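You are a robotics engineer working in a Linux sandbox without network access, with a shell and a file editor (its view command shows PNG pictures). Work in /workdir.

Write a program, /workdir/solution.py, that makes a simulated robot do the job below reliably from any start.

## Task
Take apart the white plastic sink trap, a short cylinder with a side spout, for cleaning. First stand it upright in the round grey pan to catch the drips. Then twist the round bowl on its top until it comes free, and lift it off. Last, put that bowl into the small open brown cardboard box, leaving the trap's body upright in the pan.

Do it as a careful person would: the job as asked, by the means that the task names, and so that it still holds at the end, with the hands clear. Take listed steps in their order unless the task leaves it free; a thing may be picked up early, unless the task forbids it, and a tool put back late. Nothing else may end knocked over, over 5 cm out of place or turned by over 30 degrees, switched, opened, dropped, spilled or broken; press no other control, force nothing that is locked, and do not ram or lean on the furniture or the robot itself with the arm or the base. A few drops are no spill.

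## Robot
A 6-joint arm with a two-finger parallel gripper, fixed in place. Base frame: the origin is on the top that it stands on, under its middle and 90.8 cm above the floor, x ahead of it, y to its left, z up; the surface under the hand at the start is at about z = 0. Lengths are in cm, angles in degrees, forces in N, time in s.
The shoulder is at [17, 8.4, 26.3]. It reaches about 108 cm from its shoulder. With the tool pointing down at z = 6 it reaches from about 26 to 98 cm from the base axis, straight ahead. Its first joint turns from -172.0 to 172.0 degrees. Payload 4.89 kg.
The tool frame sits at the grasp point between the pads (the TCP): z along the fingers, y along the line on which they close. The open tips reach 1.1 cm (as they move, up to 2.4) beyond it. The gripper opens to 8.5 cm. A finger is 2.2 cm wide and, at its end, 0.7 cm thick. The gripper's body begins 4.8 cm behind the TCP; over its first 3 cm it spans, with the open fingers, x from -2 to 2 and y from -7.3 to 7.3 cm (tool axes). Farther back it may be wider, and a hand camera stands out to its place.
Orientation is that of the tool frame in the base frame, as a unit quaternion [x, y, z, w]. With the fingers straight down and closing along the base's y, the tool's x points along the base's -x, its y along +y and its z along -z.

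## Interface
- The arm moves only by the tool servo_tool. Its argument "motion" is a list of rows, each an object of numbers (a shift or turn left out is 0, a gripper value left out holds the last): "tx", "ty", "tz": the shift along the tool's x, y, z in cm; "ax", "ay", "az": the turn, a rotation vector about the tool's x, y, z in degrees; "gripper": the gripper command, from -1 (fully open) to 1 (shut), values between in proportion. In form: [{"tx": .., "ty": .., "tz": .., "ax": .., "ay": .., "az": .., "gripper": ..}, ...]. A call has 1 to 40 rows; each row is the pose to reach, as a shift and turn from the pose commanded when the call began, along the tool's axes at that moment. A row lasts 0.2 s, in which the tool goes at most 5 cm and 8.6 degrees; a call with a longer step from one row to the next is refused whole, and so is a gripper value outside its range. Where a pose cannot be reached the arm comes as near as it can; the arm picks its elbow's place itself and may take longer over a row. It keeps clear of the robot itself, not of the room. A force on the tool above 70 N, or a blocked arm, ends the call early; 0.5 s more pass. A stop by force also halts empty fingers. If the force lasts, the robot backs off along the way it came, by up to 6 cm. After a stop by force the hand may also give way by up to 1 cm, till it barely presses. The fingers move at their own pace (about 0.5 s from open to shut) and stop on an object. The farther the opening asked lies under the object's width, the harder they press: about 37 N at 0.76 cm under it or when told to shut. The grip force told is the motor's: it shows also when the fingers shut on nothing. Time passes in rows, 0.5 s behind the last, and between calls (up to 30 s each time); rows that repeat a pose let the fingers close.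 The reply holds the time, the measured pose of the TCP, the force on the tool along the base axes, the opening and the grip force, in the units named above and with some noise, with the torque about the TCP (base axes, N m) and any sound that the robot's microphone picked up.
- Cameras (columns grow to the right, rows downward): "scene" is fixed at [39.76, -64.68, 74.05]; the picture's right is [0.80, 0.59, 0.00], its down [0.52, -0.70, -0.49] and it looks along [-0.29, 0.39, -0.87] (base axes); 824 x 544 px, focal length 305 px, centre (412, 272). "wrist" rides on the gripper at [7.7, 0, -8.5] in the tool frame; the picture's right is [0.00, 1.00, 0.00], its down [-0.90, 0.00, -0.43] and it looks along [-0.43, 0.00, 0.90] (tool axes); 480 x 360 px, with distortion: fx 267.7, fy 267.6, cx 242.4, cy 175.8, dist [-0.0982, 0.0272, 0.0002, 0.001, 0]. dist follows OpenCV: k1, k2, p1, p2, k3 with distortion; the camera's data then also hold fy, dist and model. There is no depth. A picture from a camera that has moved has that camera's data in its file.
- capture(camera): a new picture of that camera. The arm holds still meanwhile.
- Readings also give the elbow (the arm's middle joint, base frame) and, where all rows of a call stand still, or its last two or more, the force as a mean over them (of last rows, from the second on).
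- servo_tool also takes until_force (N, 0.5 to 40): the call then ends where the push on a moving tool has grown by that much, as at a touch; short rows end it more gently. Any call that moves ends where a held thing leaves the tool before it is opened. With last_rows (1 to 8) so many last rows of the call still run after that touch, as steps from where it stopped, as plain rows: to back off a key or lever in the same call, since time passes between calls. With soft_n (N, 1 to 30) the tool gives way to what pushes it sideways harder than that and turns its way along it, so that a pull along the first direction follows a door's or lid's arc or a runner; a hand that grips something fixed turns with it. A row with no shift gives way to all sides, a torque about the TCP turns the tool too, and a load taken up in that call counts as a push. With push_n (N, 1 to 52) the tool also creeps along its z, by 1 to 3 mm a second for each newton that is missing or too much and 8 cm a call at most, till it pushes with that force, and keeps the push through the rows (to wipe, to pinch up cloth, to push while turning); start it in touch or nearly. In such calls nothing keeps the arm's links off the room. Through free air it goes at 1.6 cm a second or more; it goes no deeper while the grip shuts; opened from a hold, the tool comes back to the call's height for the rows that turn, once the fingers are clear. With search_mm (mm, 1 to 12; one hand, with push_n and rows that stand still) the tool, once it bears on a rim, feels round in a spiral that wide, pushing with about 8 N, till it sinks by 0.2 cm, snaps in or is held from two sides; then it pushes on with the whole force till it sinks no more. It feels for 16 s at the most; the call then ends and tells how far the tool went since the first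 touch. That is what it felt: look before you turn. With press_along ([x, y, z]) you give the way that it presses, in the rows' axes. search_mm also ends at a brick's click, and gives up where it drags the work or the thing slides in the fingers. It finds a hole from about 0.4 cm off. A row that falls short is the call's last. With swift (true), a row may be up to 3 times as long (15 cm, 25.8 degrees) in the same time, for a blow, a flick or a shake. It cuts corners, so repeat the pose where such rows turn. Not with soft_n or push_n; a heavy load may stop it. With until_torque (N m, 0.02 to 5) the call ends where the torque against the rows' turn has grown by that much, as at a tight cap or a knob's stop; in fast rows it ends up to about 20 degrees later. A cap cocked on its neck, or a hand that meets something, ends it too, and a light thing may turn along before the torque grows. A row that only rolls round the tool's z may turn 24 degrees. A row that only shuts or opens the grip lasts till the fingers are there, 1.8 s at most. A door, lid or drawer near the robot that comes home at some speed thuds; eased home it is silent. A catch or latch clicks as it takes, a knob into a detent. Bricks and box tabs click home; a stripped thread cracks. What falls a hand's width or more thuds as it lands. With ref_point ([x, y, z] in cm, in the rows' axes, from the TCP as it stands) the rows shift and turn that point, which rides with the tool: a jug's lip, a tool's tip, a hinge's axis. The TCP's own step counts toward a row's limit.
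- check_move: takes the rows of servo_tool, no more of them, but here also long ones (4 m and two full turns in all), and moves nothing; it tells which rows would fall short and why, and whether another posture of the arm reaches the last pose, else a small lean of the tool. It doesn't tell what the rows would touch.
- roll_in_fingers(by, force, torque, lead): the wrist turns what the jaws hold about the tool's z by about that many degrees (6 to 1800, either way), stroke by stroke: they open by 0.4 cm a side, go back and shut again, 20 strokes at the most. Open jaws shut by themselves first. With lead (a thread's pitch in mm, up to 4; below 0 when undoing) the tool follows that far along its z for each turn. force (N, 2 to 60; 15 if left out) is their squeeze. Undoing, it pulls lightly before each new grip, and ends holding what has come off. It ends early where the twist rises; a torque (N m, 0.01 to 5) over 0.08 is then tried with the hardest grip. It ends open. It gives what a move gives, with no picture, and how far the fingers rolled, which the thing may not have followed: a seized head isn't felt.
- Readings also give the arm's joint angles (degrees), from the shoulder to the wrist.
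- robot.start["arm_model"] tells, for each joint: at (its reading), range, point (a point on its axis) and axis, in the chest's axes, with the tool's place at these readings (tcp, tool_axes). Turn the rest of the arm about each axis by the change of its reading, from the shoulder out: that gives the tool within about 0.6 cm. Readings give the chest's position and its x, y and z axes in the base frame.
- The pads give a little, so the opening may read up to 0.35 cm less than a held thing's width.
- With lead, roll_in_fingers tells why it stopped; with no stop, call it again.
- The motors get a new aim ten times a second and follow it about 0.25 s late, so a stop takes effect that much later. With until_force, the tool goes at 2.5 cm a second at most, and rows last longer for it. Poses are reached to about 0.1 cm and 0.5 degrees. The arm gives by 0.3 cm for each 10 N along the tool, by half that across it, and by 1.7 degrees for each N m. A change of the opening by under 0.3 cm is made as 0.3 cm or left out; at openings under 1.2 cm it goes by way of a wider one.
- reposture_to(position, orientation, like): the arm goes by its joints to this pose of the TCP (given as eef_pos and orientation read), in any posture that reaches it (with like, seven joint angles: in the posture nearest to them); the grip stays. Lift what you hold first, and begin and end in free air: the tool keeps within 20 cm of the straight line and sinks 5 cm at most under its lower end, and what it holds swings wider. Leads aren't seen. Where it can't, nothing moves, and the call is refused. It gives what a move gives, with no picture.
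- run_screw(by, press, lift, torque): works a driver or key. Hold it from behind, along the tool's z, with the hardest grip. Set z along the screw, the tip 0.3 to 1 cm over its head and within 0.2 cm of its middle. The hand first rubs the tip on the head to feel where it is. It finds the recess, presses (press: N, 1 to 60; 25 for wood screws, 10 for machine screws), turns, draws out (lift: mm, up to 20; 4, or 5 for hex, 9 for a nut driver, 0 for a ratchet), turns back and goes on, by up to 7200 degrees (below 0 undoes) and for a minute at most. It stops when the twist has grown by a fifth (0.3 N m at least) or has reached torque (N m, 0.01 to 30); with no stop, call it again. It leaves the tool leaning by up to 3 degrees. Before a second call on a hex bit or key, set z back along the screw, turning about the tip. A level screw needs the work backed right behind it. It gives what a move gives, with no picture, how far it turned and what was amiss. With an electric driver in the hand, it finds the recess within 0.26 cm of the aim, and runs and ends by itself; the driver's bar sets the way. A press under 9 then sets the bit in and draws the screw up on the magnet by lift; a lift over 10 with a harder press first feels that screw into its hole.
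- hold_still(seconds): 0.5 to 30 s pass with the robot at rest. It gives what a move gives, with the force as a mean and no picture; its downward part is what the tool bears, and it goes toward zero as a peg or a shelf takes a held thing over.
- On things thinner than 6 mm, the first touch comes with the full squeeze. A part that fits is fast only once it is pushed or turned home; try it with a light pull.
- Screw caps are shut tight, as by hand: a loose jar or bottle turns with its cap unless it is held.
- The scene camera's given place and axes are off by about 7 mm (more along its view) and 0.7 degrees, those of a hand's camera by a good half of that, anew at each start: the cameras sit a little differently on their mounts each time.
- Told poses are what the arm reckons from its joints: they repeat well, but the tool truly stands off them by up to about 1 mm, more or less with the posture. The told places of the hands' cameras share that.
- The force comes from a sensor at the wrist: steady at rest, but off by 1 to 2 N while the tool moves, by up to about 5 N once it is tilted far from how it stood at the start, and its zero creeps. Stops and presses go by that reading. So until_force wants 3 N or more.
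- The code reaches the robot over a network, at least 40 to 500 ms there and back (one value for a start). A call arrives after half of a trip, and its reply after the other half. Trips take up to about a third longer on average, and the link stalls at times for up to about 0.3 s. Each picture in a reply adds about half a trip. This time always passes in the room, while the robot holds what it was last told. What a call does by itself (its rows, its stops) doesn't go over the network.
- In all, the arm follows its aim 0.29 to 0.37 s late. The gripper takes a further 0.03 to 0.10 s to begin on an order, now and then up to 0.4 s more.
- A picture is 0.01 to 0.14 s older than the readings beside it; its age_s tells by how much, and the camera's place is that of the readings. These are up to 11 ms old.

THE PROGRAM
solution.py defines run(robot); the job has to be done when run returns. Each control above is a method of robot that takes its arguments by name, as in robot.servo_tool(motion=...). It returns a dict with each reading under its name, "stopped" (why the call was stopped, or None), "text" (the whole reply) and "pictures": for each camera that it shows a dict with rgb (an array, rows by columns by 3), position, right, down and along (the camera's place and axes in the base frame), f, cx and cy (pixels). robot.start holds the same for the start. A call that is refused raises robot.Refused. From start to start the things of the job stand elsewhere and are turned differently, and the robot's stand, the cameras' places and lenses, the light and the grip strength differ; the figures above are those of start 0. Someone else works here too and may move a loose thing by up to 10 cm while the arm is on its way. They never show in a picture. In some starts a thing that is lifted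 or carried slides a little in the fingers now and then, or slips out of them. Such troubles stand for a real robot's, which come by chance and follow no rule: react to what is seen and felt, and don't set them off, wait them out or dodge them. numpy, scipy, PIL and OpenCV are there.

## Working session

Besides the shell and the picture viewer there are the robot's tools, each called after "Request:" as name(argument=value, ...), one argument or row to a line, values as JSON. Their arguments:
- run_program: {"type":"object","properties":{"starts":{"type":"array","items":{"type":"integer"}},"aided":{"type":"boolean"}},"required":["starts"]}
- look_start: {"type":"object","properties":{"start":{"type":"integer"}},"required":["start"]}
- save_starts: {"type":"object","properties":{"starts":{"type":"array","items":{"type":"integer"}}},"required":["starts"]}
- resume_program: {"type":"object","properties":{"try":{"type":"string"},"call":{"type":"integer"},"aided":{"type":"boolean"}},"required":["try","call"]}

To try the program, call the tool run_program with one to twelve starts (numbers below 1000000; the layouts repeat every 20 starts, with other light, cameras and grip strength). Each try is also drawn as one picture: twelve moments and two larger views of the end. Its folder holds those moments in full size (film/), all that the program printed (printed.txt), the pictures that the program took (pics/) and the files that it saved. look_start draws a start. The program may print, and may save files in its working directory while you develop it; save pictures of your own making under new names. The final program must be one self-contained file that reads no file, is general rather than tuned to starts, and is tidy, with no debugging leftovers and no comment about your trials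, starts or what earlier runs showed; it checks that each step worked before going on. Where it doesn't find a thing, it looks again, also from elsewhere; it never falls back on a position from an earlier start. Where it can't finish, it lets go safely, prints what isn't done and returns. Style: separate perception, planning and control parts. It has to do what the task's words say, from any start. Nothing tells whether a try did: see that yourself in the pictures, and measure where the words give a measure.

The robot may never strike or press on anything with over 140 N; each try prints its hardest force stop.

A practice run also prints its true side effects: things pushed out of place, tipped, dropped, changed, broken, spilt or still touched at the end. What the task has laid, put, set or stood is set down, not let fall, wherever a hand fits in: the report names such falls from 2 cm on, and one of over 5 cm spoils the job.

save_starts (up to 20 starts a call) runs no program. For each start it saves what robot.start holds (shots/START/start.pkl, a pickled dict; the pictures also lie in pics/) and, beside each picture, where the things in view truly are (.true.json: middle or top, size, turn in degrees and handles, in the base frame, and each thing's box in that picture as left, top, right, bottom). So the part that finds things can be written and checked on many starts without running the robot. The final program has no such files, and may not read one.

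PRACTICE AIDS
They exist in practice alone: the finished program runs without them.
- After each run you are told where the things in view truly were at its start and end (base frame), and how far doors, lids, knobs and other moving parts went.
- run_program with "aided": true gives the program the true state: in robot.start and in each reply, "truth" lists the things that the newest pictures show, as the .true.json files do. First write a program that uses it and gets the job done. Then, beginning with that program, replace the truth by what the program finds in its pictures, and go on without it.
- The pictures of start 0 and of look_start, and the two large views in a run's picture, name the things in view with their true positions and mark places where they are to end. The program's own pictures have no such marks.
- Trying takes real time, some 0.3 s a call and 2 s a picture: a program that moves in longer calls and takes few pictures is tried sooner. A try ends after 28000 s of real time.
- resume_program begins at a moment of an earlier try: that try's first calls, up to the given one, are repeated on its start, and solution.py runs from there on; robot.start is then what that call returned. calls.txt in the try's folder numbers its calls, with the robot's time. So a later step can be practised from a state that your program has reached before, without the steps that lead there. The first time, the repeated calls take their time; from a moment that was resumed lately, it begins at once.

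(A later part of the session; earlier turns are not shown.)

View /tmp/sc0.png

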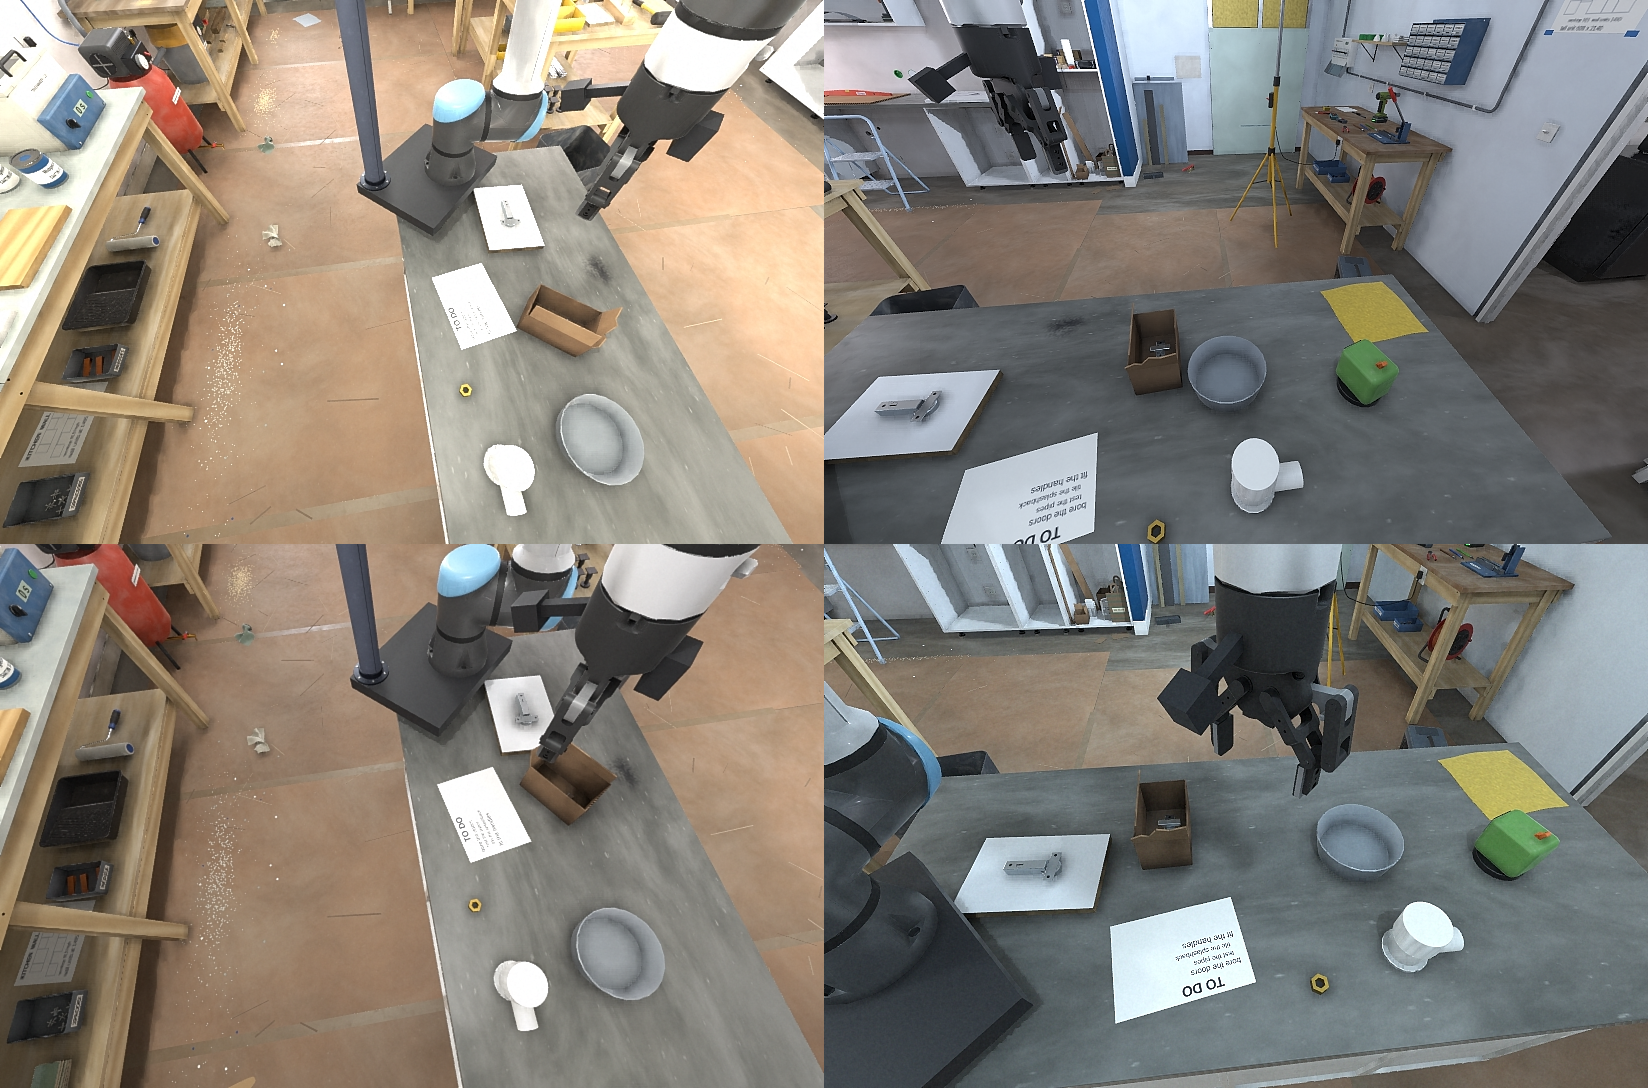

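View /tmp/wr0.png

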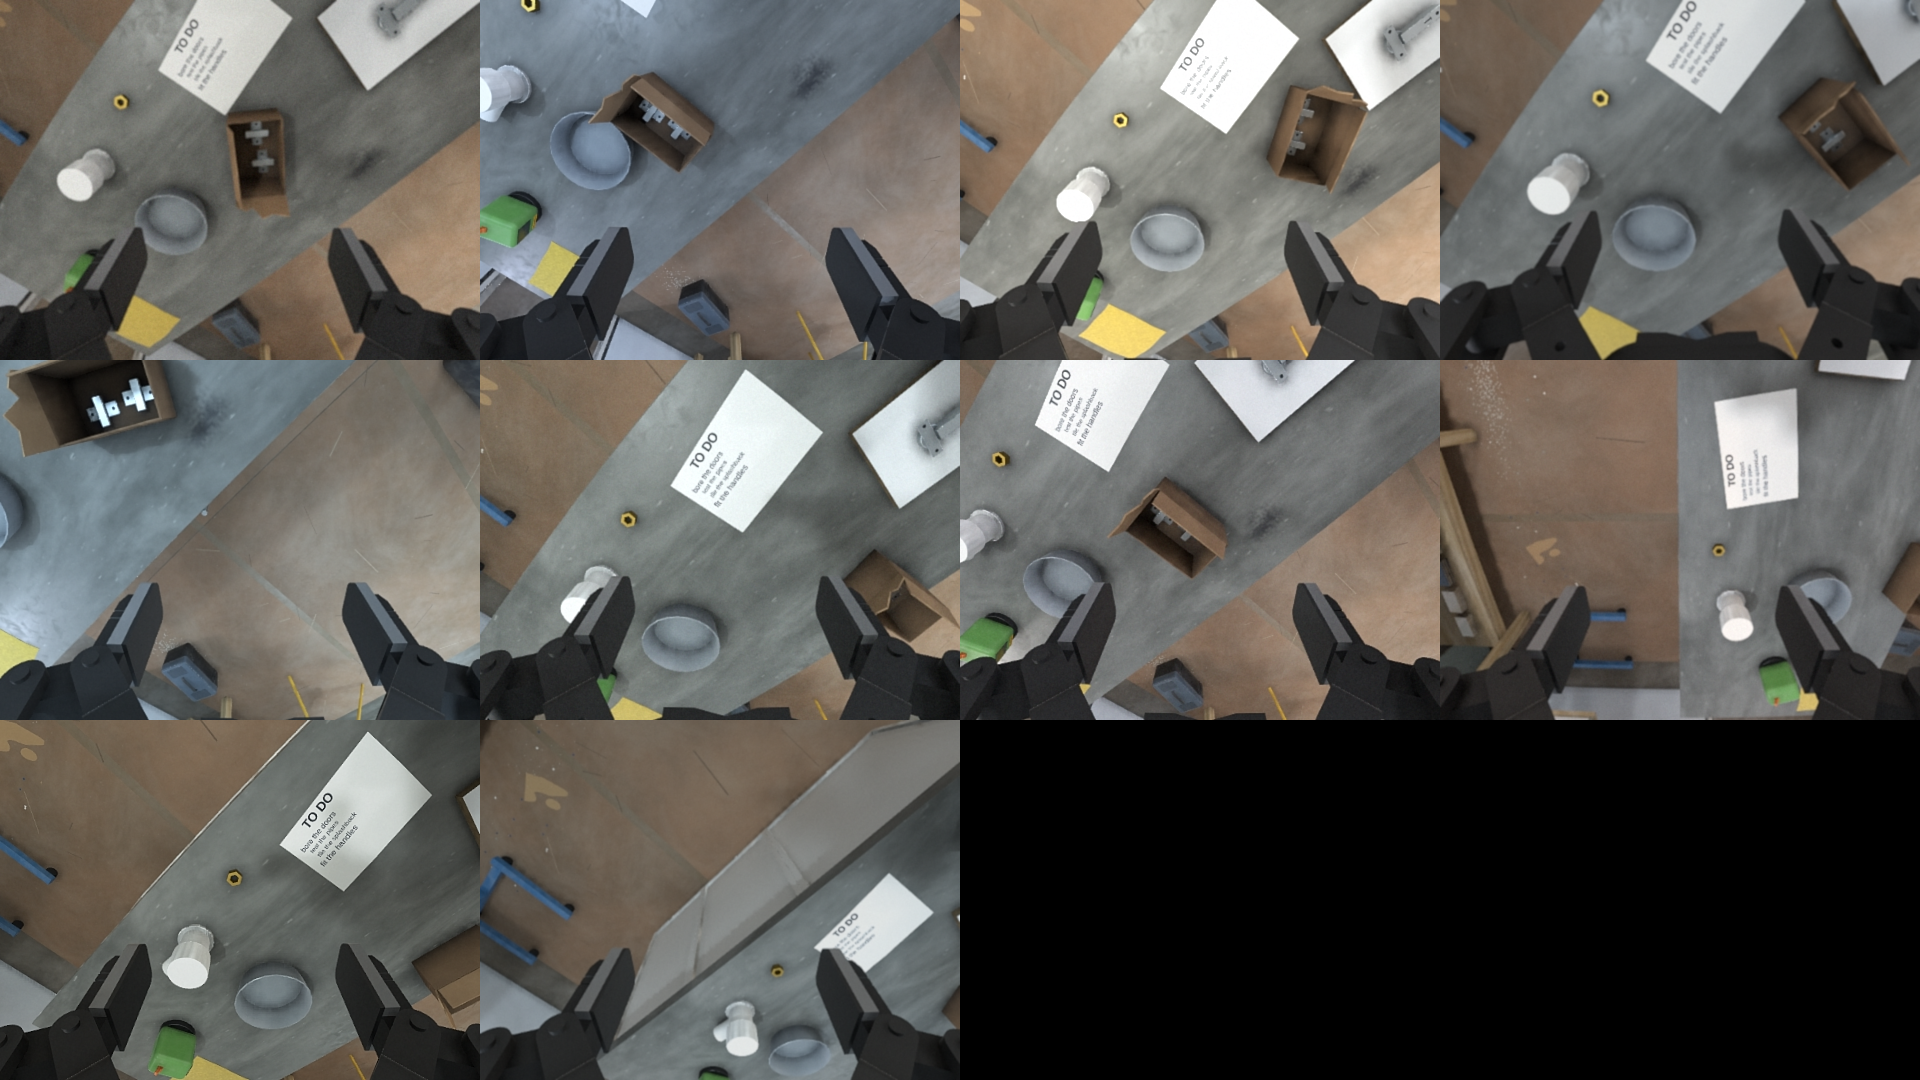

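View /tmp/sc1.png

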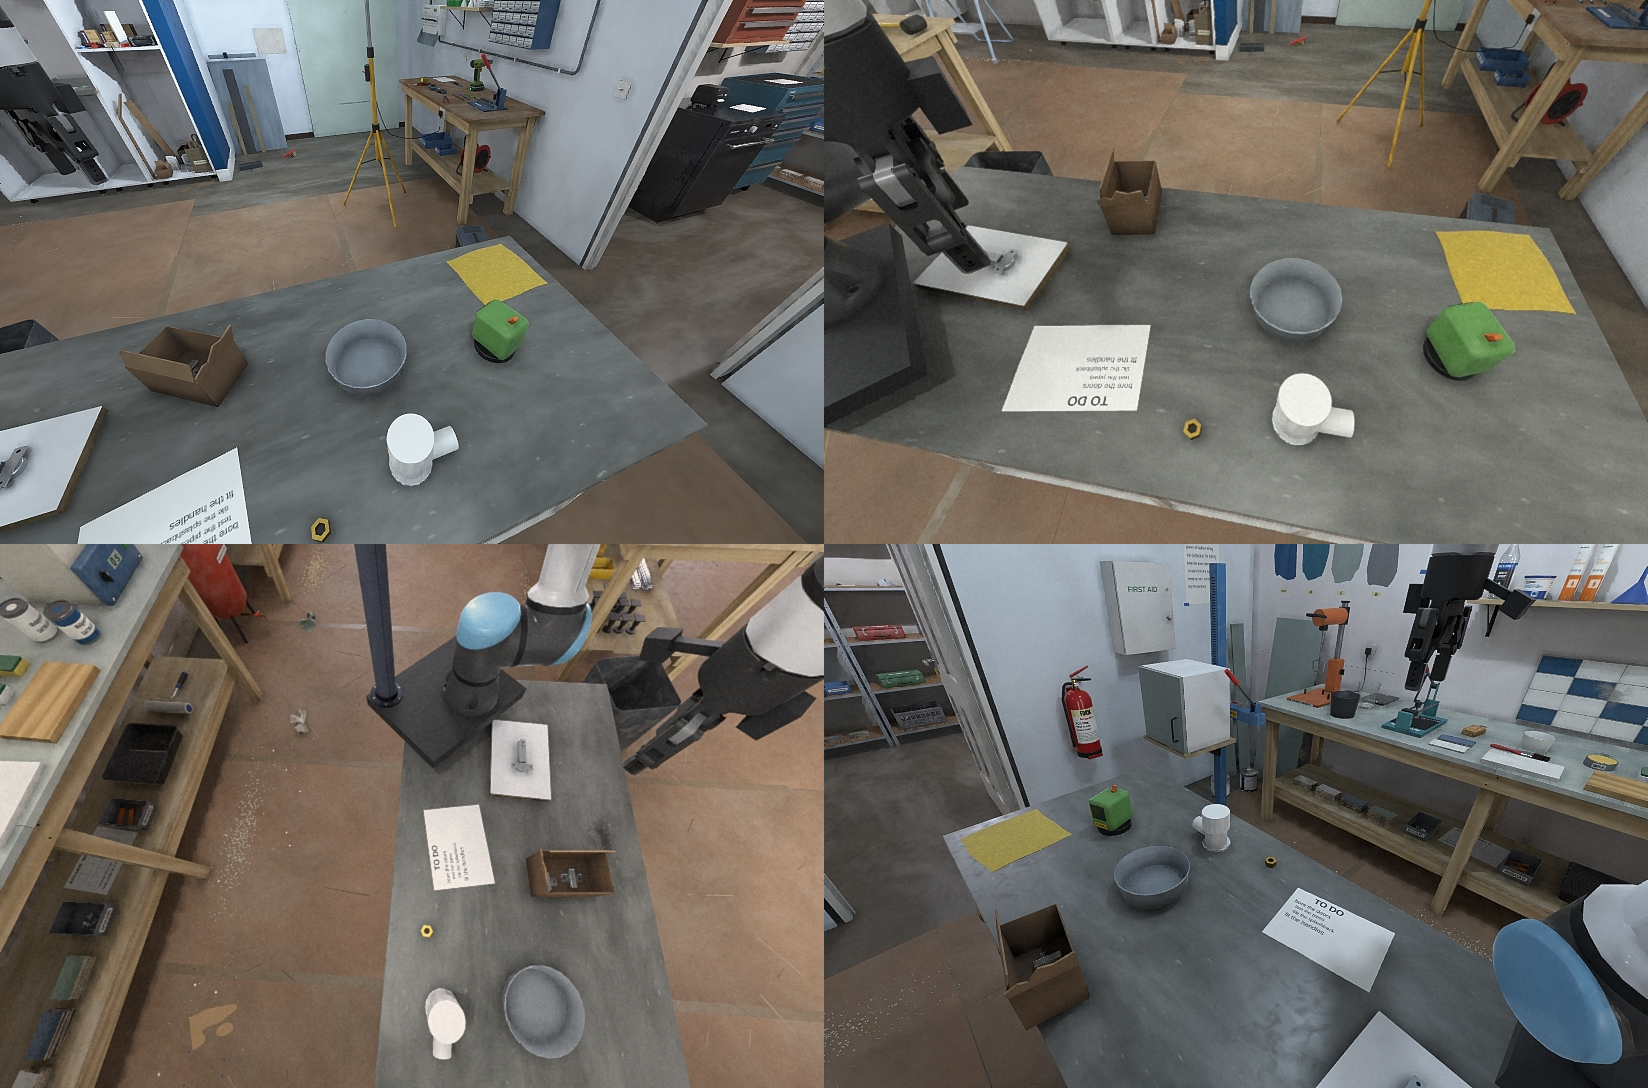

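View /tmp/sc4.png

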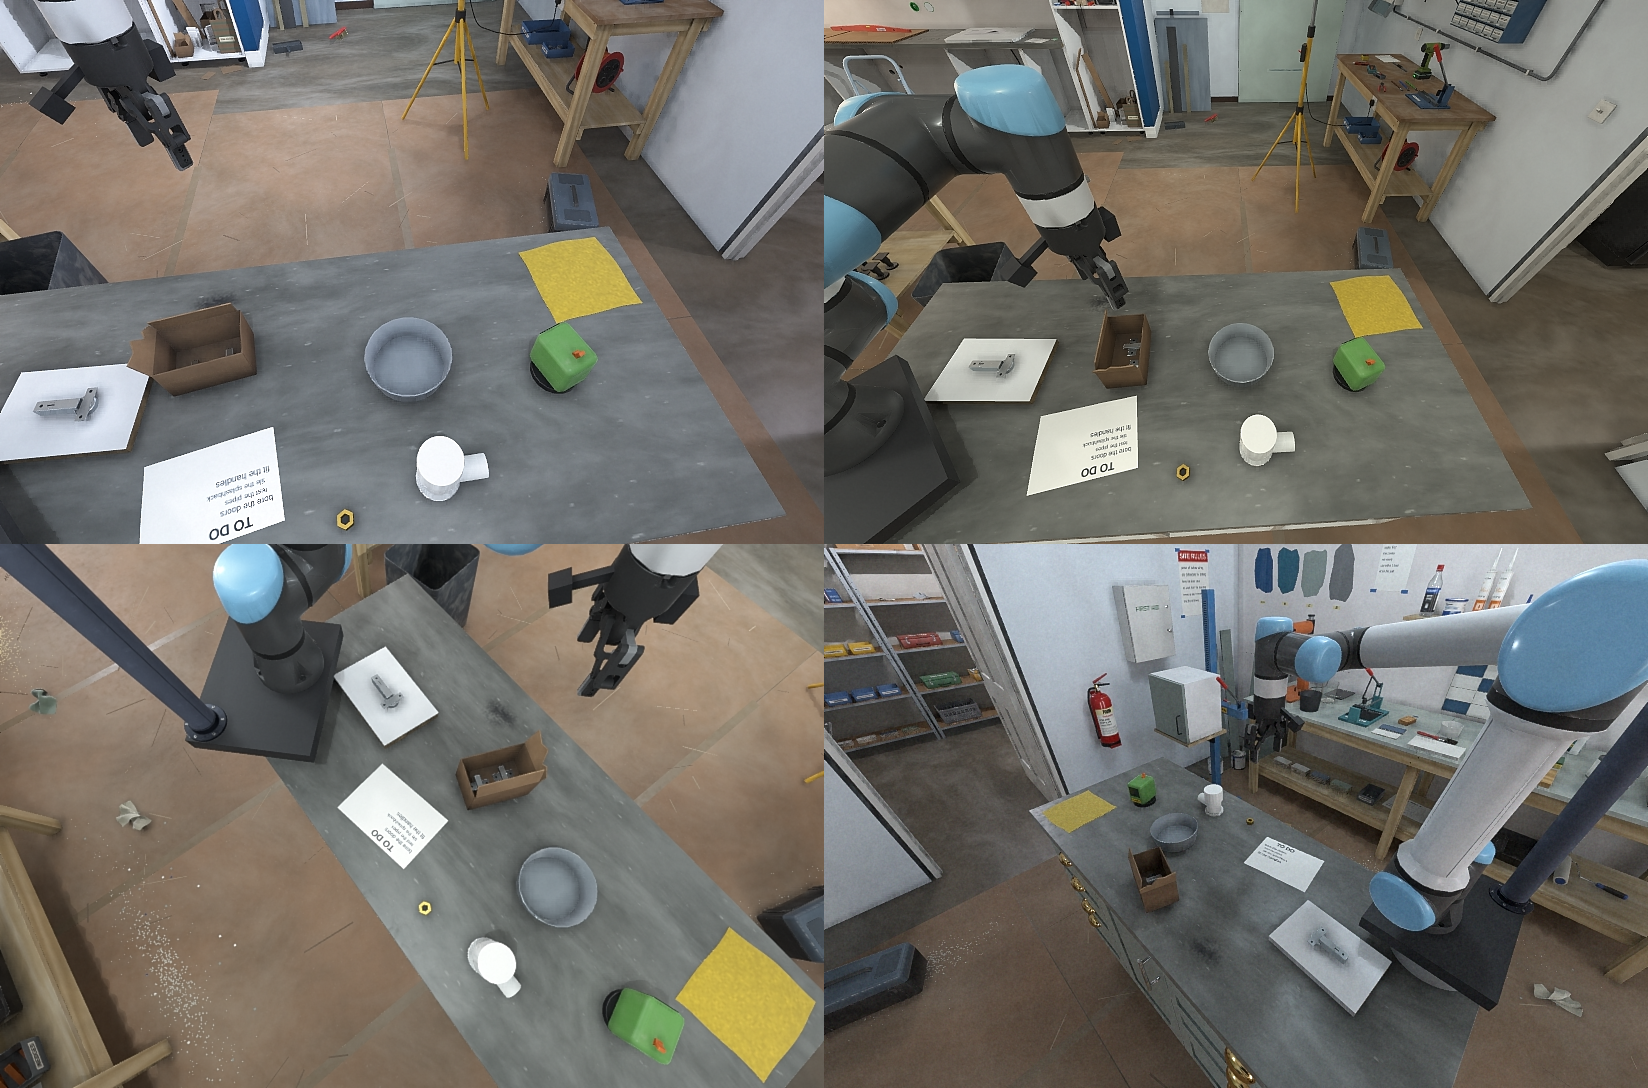

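```bash
mkdir -p /workdir/dev && cd /workdir && cat > dev/base.py <<'EOF'
import pickle
import numpy as np
from scipy.spatial.transform import Rotation as Rot

def down(yaw, lean=0.0):
    """tool pointing down, camera looking towards heading yaw; lean tilts fingers toward heading"""
    return Rot.from_euler('z', yaw, degrees=True) * Rot.from_euler('y', -lean, degrees=True) * Rot.from_matrix(np.diag([-1., 1, -1]))

class Arm:
    def __init__(s, robot):
        s.r = robot; s.last = robot.start; s.n = 0
    @property
    def pos(s): return np.array(s.last['eef_pos'], float)
    @property
    def rot(s): return Rot.from_quat(s.last['orientation'])
    def rows(s, p, R, step=4.0, turn=7.5):
        R0 = s.rot
        d = R0.inv().apply(np.asarray(p, float) - s.pos)
        a = (R0.inv() * R).as_rotvec(degrees=True)
        n = max(1, int(np.ceil(max(np.linalg.norm(d) / step, np.linalg.norm(a) / turn))))
        return [dict(zip(('tx','ty','tz','ax','ay','az'), map(float, np.r_[d, a] * (i + 1) / n))) for i in range(n)]
    def move(s, p, R=None, step=4.0, turn=7.5, **kw):
        R = s.rot if R is None else R
        while True:
            rows = s.rows(p, R, step, turn)
            s.last = s.r.servo_tool(motion=rows[:40], **kw)
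            if len(rows) <= 40 or s.last['stopped']: break
        s.log('move')
        return s.last
    def grip(s, g):
        s.last = s.r.servo_tool(motion=[{'gripper': g}]); s.log('grip')
    def log(s, tag):
        l = s.last
        print(tag, 't', l['time'], l['eef_pos'], np.round(s.rot.as_euler('xyz', degrees=True), 1), 'F', l['force'], 'T', l['ft_torque'], 'w', l['grip_width'], l['finger_force'], 'stop', l['stopped'], 'pics', list(l.get('pictures', {})))
    def snap(s, name, cam='wrist'):
        r = s.r.capture(camera=cam)
        pickle.dump(r, open(f'{name}.pkl', 'wb'))
        return r
def truth(r, name):
    t = r['truth']
    if isinstance(t, dict): t = t.get('things', t)
    for x in t:
        if x['name'] == name: return x
EOF
cat dev/base.py > solution.py; cat >> solution.py <<'EOF'
def run(robot):
    print(robot.start['truth'])
    a = Arm(robot)
    bowl = np.array(truth(robot.start, 'trap bowl')['centre'])
    pan = np.array(truth(robot.start, 'drip pan')['centre'])
    box = np.array(truth(robot.start, 'small open carton')['centre'])
    a.move([bowl[0], bowl[1], 30], down(-45)); r = a.snap('a0'); print(r['text']); print(r.keys())
    a.move([bowl[0], bowl[1], 16], down(-45)); a.snap('a1')
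    a.move([bowl[0]-5, bowl[1]-5, 16], down(45, 25)); a.snap('a2')
    a.move([bowl[0]-9, bowl[1]-9, 8], down(45, 45)); a.snap('a3')
    a.move([bowl[0]-5, bowl[1]-5, 25], down(45, 0))
    a.move([pan[0], pan[1], 20], down(-30)); a.snap('a4')
    a.move([box[0], box[1], 30], down(-30)); a.snap('a5')
    a.move([box[0], box[1], 20], down(0)); a.snap('a6')
    a.move([box[0]+3, box[1]-12, 20], down(90, 20)); a.snap('a7')
EOF
```

```text
(no output)
```

Request:
run_program(
  starts=[0],
  aided=true,
)

```text
start 0: the program ran to its end; ended at 24 s after 17 calls; force stops 0; side effects: none; picture: runs/002_start0/film.png
truly, at the start (base frame, cm): bottle trap middle [57.9, -57.9, 3.5], turned -45.0 degrees; drip pan middle [69.3, -41.0, 2.5], turned -45.0 degrees; trap bowl middle [56.6, -56.6, 7.8], turned -45.0 degrees; small open carton middle [53.3, -22.6, 6.6], turned -84.0 degrees; hinge plate middle [49.6, -22.6, 0.9], turned -85.0 degrees; snag list middle [33.2, -29.0, 0.0], its own corners [[46.1, -28.9, 0.0], [28.9, -16.8, 0.1], [20.3, -29.1, 0.0], [37.5, -41.2, 0.0]], 100% lying open
truly, at the end (base frame, cm): bottle trap middle [57.9, -57.9, 3.5], turned -45.0 degrees; drip pan middle [69.3, -41.0, 2.5], turned -45.0 degrees; trap bowl middle [56.6, -56.6, 7.8], turned -45.0 degrees; small open carton middle [53.3, -22.6, 6.6], turned -84.0 degrees; brass nut middle [43.1, -48.8, 0.7], turned -45.0 degrees; snag list middle [33.2, -29.0, 0.0], its own corners [[46.1, -28.9, 0.0], [28.9, -16.8, 0.1], [20.3, -29.1, 0.0], [37.5, -41.2, 0.0]], 100% lying open
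truly, parts that move: line laser switch turns from 0 (shut) to 50 (open) degrees: -0 at the start, -0 to -0 on the way, -0 at the end
[{'name': 'bottle trap', 'centre': [57.9, -57.9, 3.5], 'size': [11.1, 7.2, 7.0], 'yaw': -45.0, 'tilt': 0, 'foot_top_z': [0.0, 7.0]}, {'name': 'drip pan', 'centre': [69.3, -41.0, 2.5], 'size': [16.0, 15.6, 5.1], 'yaw': -45.0, 'tilt': 0, 'foot_top_z': [0.0, 5.1]}, {'name': 'trap bowl', 'centre': [56.6, -56.6, 7.8], 'size': [7.0, 6.8, 4.5], 'yaw': -45.0, 'tilt': 0, 'foot_top_z': [5.5, 10.0]}, {'name': 'small open carton', 'centre': [53.3, -22.6, 6.6], 'size': [9.5, 16.5, 13.3], 'yaw': -84.0, 'tilt': 0, 'foot_top_z': [0.0, 13.3]}, {'name': 'hinge plate', 'centre': [49.6, -22.6, 0.9], 'size': [4.5, 5.0, 0.9], 'yaw': -85.0, 'tilt': 0, 'foot_top_z': [0.4, 1.3]}, {'name': 'snag list', 'centre': [33.2, -29.0, 0.0], 'corners': [[46.1, -28.9, 0.0], [28.9, -16.8, 0.1], [20.3, -29.1, 0.0], [37.5, -41.2, 0.0]], 'top_z': 0.2, 'own_corners': [[46.1, -28.9, 0.0], [28.9, -16.8, 0.1], [20.3, -29.1, 0.0], [37.5, -41.2, 0.0]], 'lies_open': 1.0}]
move t 2.8 [56.64, -56.57, 29.94] [180.   -0.3 135.2] F [-0.3, -0.3, -0.1] T [0.03, -0.04, -0.01] w 8.53 0.1 stop None pics []
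taken
dict_keys(['stopped', 'text', 'taken', 'truth', 'pictures'])
move t 4.7 [56.58, -56.64, 16.07] [-179.9    0.3  134.7] F [-0.1, -0.5, -0.4] T [0.08, -0.02, 0.0] w 8.53 0.1 stop None pics []
move t 8.4 [51.63, -61.59, 15.93] [-179.8   25.1 -134.6] F [1.1, -0.4, 0.5] T [0.04, 0.18, 0.05] w 8.53 0.1 stop None pics []
move t 10.1 [47.6, -65.61, 8.07] [ 179.9   45.1 -135.1] F [1.7, -1.2, 1.4] T [0.04, 0.32, 0.21] w 8.53 0.1 stop None pics []
move t 12.5 [51.66, -61.62, 25.02] [ 179.7   -0.  -135. ] F [-0.2, -0.2, -0.6] T [0.03, -0.03, -0.01] w 8.53 0.0 stop None pics []
move t 15.6 [69.35, -41.05, 19.92] [-1.797e+02 -1.000e-01  1.499e+02] F [-0.5, -0.7, -0.6] T [0.07, -0.07, 0.0] w 8.53 0.0 stop None pics []
move t 18.1 [53.28, -22.58, 29.97] [1.799e+02 1.000e-01 1.499e+02] F [0.0, -0.9, -0.4] T [0.14, -0.01, 0.0] w 8.53 0.0 stop None pics []
move t 20.2 [53.33, -22.64, 20.01] [-180.     0.  -179.7] F [-0.5, -0.5, 0.0] T [0.05, -0.08, 0.01] w 8.53 0.1 stop None pics []
move t 23.9 [56.2, -34.62, 20.06] [179.9  20.2 -90.3] F [0.0, -0.1, 0.2] T [0.02, 0.02, 0.01] w 8.53 0.1 stop None pics []
```

```bash
cd /workdir; ls runs/002_start0 runs/002_start0/pics; cat runs/002_start0/calls.txt; cat > dev/mont.py <<'EOF'
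import sys,cv2,numpy as np
def mont(files,out,cols=4,size=(480,360)):
    ims=[]
    for f in files:
        i=cv2.resize(cv2.imread(f) if isinstance(f,str) else f,size,interpolation=cv2.INTER_CUBIC)
        if isinstance(f,str): cv2.putText(i,f[-34:],(2,12),0,0.4,(0,255,255),1)
        ims.append(i)
    while len(ims)%cols: ims.append(ims[0]*0)
    cv2.imwrite(out,np.vstack([np.hstack(ims[i:i+cols]) for i in range(0,len(ims),cols)]))
if __name__=='__main__':
    cols=int(sys.argv[2]); w=int(sys.argv[3])
    mont(sys.argv[4:],sys.argv[1],cols,(w,w*3//4))
EOF
python3 dev/mont.py /tmp/m.png 3 640 $(ls runs/002_start0/pics/*wrist.png | tail -8)
```

```text
runs/002_start0:
a0.pkl
a1.pkl
a2.pkl
a3.pkl
a4.pkl
a5.pkl
a6.pkl
a7.pkl
calls.txt
film
film.png
pics
printed.txt
solution.py

runs/002_start0/pics:
000_scene.json
000_scene.png
000_wrist.json
000_wrist.png
002_wrist.json
002_wrist.png
004_wrist.json
004_wrist.png
007_wrist.json
007_wrist.png
009_wrist.json
009_wrist.png
013_wrist.json
013_wrist.png
015_wrist.json
015_wrist.png
017_wrist.json
017_wrist.png
020_wrist.json
020_wrist.png
1 2.8 s servo_tool
2 3.0 s capture
3 4.7 s servo_tool
4 4.8 s capture
5 8.4 s servo_tool
6 8.5 s capture
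7 10.1 s servo_tool
8 10.2 s capture
9 12.5 s servo_tool
10 15.6 s servo_tool
11 15.7 s capture
12 18.1 s servo_tool
13 18.2 s capture
14 20.2 s servo_tool
15 20.4 s capture
16 23.9 s servo_tool
17 24.1 s capture
```

View /tmp/m.png

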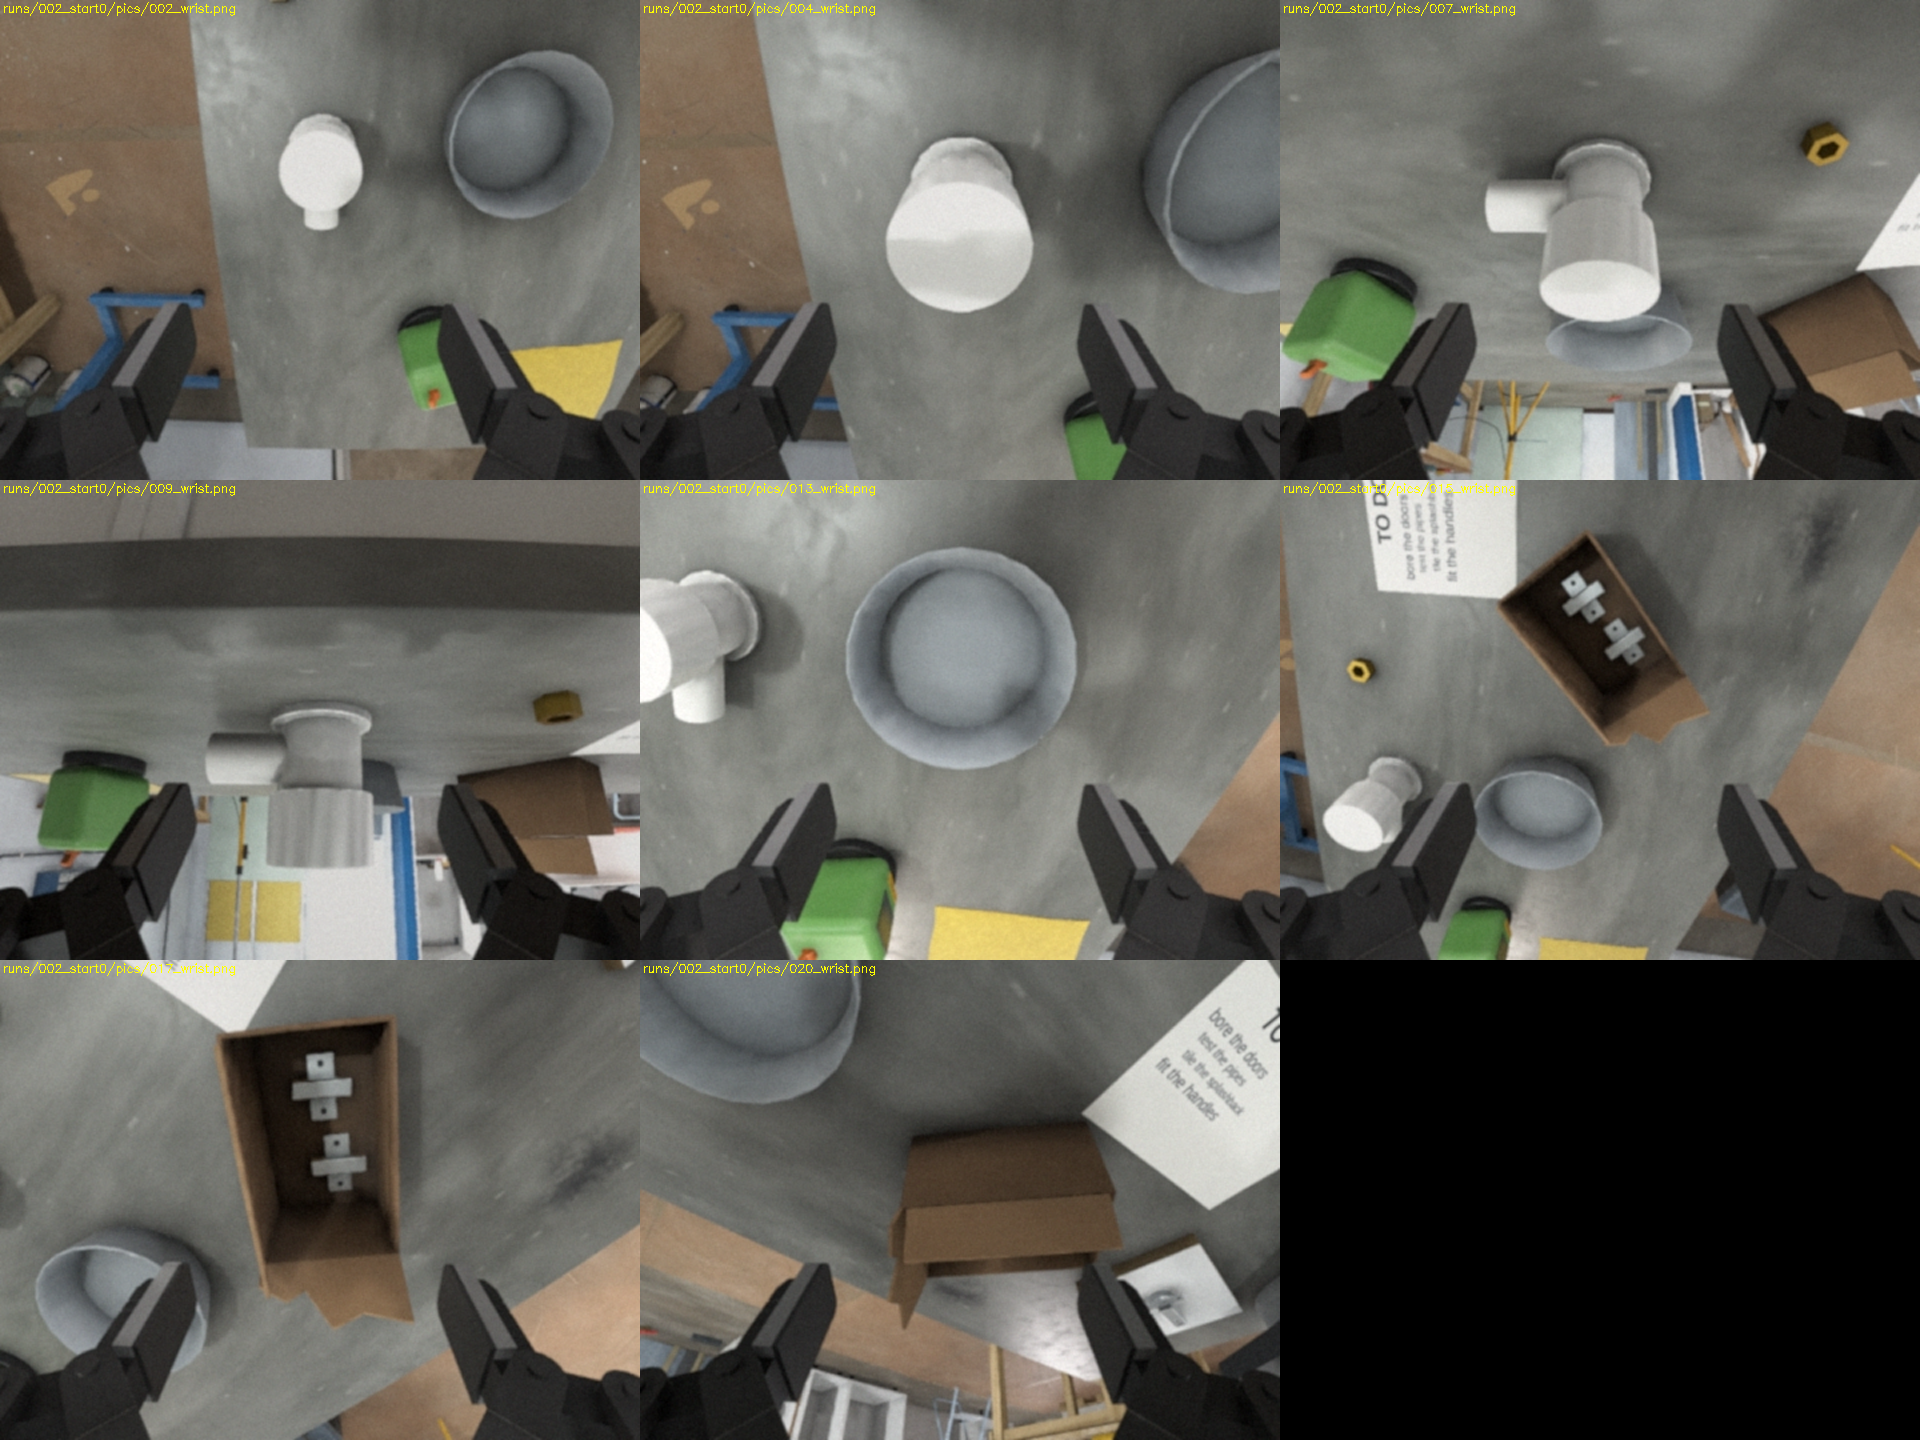

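```bash
cd /workdir; cat dev/base.py > solution.py; cat >> solution.py <<'EOF'
def show(r):
    for n in ('bottle trap','trap bowl','drip pan'):
        t = truth(r, n)
        if t: print('    ', n, t['centre'], t['yaw'], t['tilt'], t['foot_top_z'])
def run(robot):
    a = Arm(robot)
    bowl = np.array(truth(robot.start, 'trap bowl')['centre'])
    pan = np.array(truth(robot.start, 'drip pan')['centre'])
    R = down(-45)
    a.move([bowl[0], bowl[1], 16], R)
    a.move([bowl[0], bowl[1], 8.2], R, step=2)
    a.last = robot.hold_still(seconds=0.5); a.log('hold')
    a.grip(1)
    a.move([bowl[0], bowl[1], 18], R, step=2)
    a.last = robot.hold_still(seconds=0.5); a.log('hold')
    show(a.snap('b0'))
    p = pan[:2] - 1.7 * np.array([.707, -.707])
    a.move([*p, 18], R)
    a.move([*p, 10], R, step=2)
    a.move([*p, 7.5], R, step=0.3, until_force=4)
    print(a.last['text'])
    a.last = robot.hold_still(seconds=0.5); a.log('hold')
    show(a.snap('b1', 'scene'))
    for i in range(6):
        a.last = robot.servo_tool(motion=[{'az': -5}, {'az': -10}, {'az': -15}]); a.log('twist')
        show(a.snap(f'b{i+2}', 'scene'))
    print(a.last['text'])
EOF
```

```text
(no output)
```

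Request:
run_program(
  starts=[0],
  aided=true,
)

```text
start 0: the program ran to its end; ended at 29 s after 24 calls; force stops 0; side effects: trap bowl is still touched; picture: runs/003_start0/film.png
truly, at the start (base frame, cm): bottle trap middle [57.9, -57.9, 3.5], turned -45.0 degrees; drip pan middle [69.3, -41.0, 2.5], turned -45.0 degrees; trap bowl middle [56.6, -56.6, 7.8], turned -45.0 degrees; small open carton middle [53.3, -22.6, 6.6], turned -84.0 degrees; hinge plate middle [49.6, -22.6, 0.9], turned -85.0 degrees; snag list middle [33.2, -29.0, 0.0], its own corners [[46.1, -28.9, 0.0], [28.9, -16.8, 0.1], [20.3, -29.1, 0.0], [37.5, -41.2, 0.0]], 100% lying open
truly, at the end (base frame, cm): bottle trap middle [69.4, -38.5, 3.9], turned 45.0 degrees; drip pan middle [69.6, -40.0, 2.5], turned -40.0 degrees; trap bowl middle [68.1, -39.9, 8.2], turned 45.0 degrees; small open carton middle [53.3, -22.6, 6.6], turned -84.0 degrees; brass nut middle [43.1, -48.8, 0.7], turned -45.0 degrees; snag list middle [33.2, -29.0, 0.0], its own corners [[46.1, -28.9, 0.0], [28.9, -16.8, 0.1], [20.3, -29.1, 0.0], [37.5, -41.2, 0.0]], 100% lying open
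truly, parts that move: line laser switch turns from 0 (shut) to 50 (open) degrees: -0 at the start, -0 to -0 on the way, -0 at the end
on the row's line, as far along as the tool got
hold t 18.4 [68.08, -39.8, 8.65] [179.8   0.2 135. ] F [0.3, -0.4, 0.1] T [0.05, 0.01, 0.0] w 6.79 36.8 stop None pics []
     bottle trap [69.4, -41.2, 3.9] -45.0 0 [0.4, 7.4]
     trap bowl [68.1, -39.8, 8.2] -45.0 0 [5.9, 10.4]
     drip pan [69.3, -41.0, 2.5] -45.0 0 [0.0, 5.1]
twist t 20.1 [68.07, -39.79, 8.64] [179.9  -0.  149.9] F [-0.1, -0.7, -0.5] T [0.03, 0.01, -0.02] w 6.79 36.7 stop None pics []
     bottle trap [69.7, -40.8, 3.9] -30.0 0 [0.4, 7.4]
     trap bowl [68.0, -39.8, 8.2] -30.0 0 [5.9, 10.4]
     drip pan [69.3, -41.0, 2.5] -45.0 0 [0.0, 5.1]
twist t 21.9 [68.07, -39.77, 8.68] [179.9  -0.  165.2] F [-0.5, -0.2, -1.9] T [0.03, -0.06, -0.01] w 6.79 36.7 stop None pics []
     bottle trap [69.9, -40.3, 4.0] -15.0 0 [0.4, 7.5]
     trap bowl [68.0, -39.8, 8.2] -15.0 0 [5.9, 10.5]
     drip pan [69.3, -41.0, 2.5] -45.0 0 [0.0, 5.1]
twist t 23.6 [68.07, -39.76, 8.66] [-179.9    0.3 -180. ] F [0.4, -0.4, -0.1] T [0.17, 0.04, -0.02] w 6.79 36.5 stop None pics []
     bottle trap [70.0, -39.8, 3.9] 0.0 0 [0.4, 7.5]
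     trap bowl [68.0, -39.8, 8.2] 0.0 0 [5.9, 10.4]
     drip pan [69.3, -41.0, 2.5] -45.0 0 [0.0, 5.1]
twist t 25.3 [68.1, -39.81, 8.69] [-1.800e+02  1.000e-01 -1.649e+02] F [-0.4, -0.5, -1.6] T [0.06, -0.04, -0.01] w 6.79 36.2 stop None pics []
     bottle trap [69.9, -39.3, 3.9] 15.0 0 [0.4, 7.4]
     trap bowl [68.1, -39.8, 8.2] 15.0 0 [5.9, 10.4]
     drip pan [69.4, -40.8, 2.5] -44.0 0 [0.0, 5.1]
twist t 27.0 [68.09, -39.82, 8.7] [-1.800e+02  1.000e-01 -1.499e+02] F [-0.2, 0.0, -2.1] T [-0.02, -0.01, -0.01] w 6.79 36.4 stop None pics []
     bottle trap [69.7, -38.9, 3.9] 30.0 0 [0.4, 7.4]
     trap bowl [68.0, -39.8, 8.2] 30.0 0 [5.9, 10.4]
     drip pan [69.6, -40.4, 2.5] -42.0 0 [0.0, 5.1]
twist t 28.7 [68.09, -39.82, 8.7] [ 180.     0.  -134.7] F [0.0, -0.4, -1.7] T [0.03, 0.0, 0.0] w 6.79 36.8 stop None pics []
     bottle trap [69.4, -38.5, 3.9] 45.0 0 [0.4, 7.4]
     trap bowl [68.1, -39.9, 8.2] 45.0 0 [5.9, 10.4]
     drip pan [69.6, -40.0, 2.5] -40.0 0 [0.0, 5.1]
time: 28.7
eef_pos: [68.09, -39.82, 8.7]
orientation: [-0.385, 0.923, 0.0, 0.0]
force: [0.0, -0.4, -1.7]
ft_torque: [0.03, 0.0, 0.0]
grip_width: 6.79
finger_force: 36.8
joint angles: [-43.1, 46.2, 0.0, 79.4, 125.6, 90.0, -88.5]
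elbow: [28.9, -20.5, 55.7]
joints allow a turn about the tool's z of: [260.0, -80.0]
chest position: [0.01, -0.01, 26.28]
chest axes: [[1.0, 0.0, 0.0], [0.0, 1.0, 0.0], [0.0, 0.0, 1.0]]
```

```bash
cd /workdir; cat runs/003_start0/printed.txt | head -40; cat runs/003_start0/calls.txt
```

```text
move t 3.2 [56.63, -56.55, 16.0] [ 1.799e+02 -1.000e-01  1.350e+02] F [-0.4, -0.2, -0.4] T [0.03, -0.06, 0.0] w 8.53 0.1 stop None pics []
move t 4.9 [56.61, -56.58, 8.19] [179.9  -0.  135. ] F [-0.2, -0.1, -0.2] T [0.03, -0.04, -0.01] w 8.53 0.0 stop None pics []
hold t 6.0 [56.63, -56.57, 8.19] [180.   0. 135.] F [-0.1, -0.5, 0.1] T [0.07, -0.02, -0.01] w 8.53 0.1 stop None pics []
grip t 8.2 [56.62, -56.57, 8.24] [1.799e+02 1.000e-01 1.350e+02] F [-0.2, -0.4, 0.0] T [0.06, -0.05, -0.01] w 6.79 36.4 stop None pics []
move t 10.0 [56.63, -56.57, 17.94] [179.9  -0.  135. ] F [0.0, -0.3, -2.3] T [0.06, -0.01, -0.02] w 6.79 36.2 stop None pics []
hold t 11.2 [56.63, -56.57, 17.92] [179.9  -0.  135. ] F [-0.1, -0.4, -2.2] T [0.07, -0.01, -0.02] w 6.79 36.0 stop None pics []
     bottle trap [58.0, -57.9, 13.2] -45.0 0 [9.7, 16.7]
     trap bowl [56.6, -56.6, 17.4] -45.0 0 [15.2, 19.7]
     drip pan [69.3, -41.0, 2.5] -45.0 0 [0.0, 5.1]
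move t 13.4 [68.06, -39.85, 17.92] [-179.7   -0.   135. ] F [-0.1, -0.8, -2.5] T [0.11, -0.01, -0.01] w 6.79 36.1 stop None pics []
move t 15.1 [68.12, -39.75, 10.02] [-179.7   -0.   135. ] F [-0.3, -0.3, -0.9] T [0.06, -0.01, 0.0] w 6.79 36.6 stop None pics []
move t 17.2 [68.08, -39.8, 8.64] [179.8   0.2 135. ] F [0.4, -0.2, 0.4] T [0.02, 0.04, 0.0] w 6.79 37.5 stop stopped in row 7: the force on the tool changed by as much as was asked; the commanded pose now lies on the row's line, as far along as the tool got pics []
time: 17.2
eef_pos: [68.08, -39.8, 8.64]
orientation: [0.383, 0.924, 0.001, 0.002]
force: [0.4, -0.2, 0.4]
ft_torque: [0.02, 0.04, 0.0]
grip_width: 6.79
finger_force: 37.5
joint angles: [-43.2, 46.1, 0.0, 79.6, 125.9, 89.8, 1.8]
elbow: [28.81, -20.49, 55.71]
joints allow a turn about the tool's z of: [170.0, -170.0]
chest position: [0.01, -0.01, 26.28]
chest axes: [[1.0, 0.0, 0.0], [0.0, 1.0, 0.0], [0.0, 0.0, 1.0]]
stopped in row 7: the force on the tool changed by as much as was asked; the commanded pose now lies on the row's line, as far along as the tool got
hold t 18.4 [68.08, -39.8, 8.65] [179.8   0.2 135. ] F [0.3, -0.4, 0.1] T [0.05, 0.01, 0.0] w 6.79 36.8 stop None pics []
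     bottle trap [69.4, -41.2, 3.9] -45.0 0 [0.4, 7.4]
     trap bowl [68.1, -39.8, 8.2] -45.0 0 [5.9, 10.4]
     drip pan [69.3, -41.0, 2.5] -45.0 0 [0.0, 5.1]
twist t 20.1 [68.07, -39.79, 8.64] [179.9  -0.  149.9] F [-0.1, -0.7, -0.5] T [0.03, 0.01, -0.02] w 6.79 36.7 stop None pics []
     bottle trap [69.7, -40.8, 3.9] -30.0 0 [0.4, 7.4]
     trap bowl [68.0, -39.8, 8.2] -30.0 0 [5.9, 10.4]
     drip pan [69.3, -41.0, 2.5] -45.0 0 [0.0, 5.1]
twist t 21.9 [68.07, -39.77, 8.68] [179.9  -0.  165.2] F [-0.5, -0.2, -1.9] T [0.03, -0.06, -0.01] w 6.79 36.7 stop None pics []
     bottle trap [69.9, -40.3, 4.0] -15.0 0 [0.4, 7.5]
     trap bowl [68.0, -39.8, 8.2] -15.0 0 [5.9, 10.5]
     drip pan [69.3, -41.0, 2.5] -45.0 0 [0.0, 5.1]
twist t 23.6 [68.07, -39.76, 8.66] [-179.9    0.3 -180. ] F [0.4, -0.4, -0.1] T [0.17, 0.04, -0.02] w 6.79 36.5 stop None pics []
     bottle trap [70.0, -39.8, 3.9] 0.0 0 [0.4, 7.5]
     trap bowl [68.0, -39.8, 8.2] 0.0 0 [5.9, 10.4]
1 3.2 s servo_tool
2 4.9 s servo_tool
3 6.0 s hold_still
4 8.2 s servo_tool
5 10.0 s servo_tool
6 11.2 s hold_still
7 11.3 s capture
8 13.4 s servo_tool
9 15.1 s servo_tool
10 17.2 s servo_tool
11 18.4 s hold_still
12 18.6 s capture
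13 20.1 s servo_tool
14 20.3 s capture
15 21.9 s servo_tool
16 22.0 s capture
17 23.6 s servo_tool
18 23.8 s capture
19 25.3 s servo_tool
20 25.5 s capture
21 27.0 s servo_tool
22 27.2 s capture
23 28.7 s servo_tool
24 28.9 s capture
```

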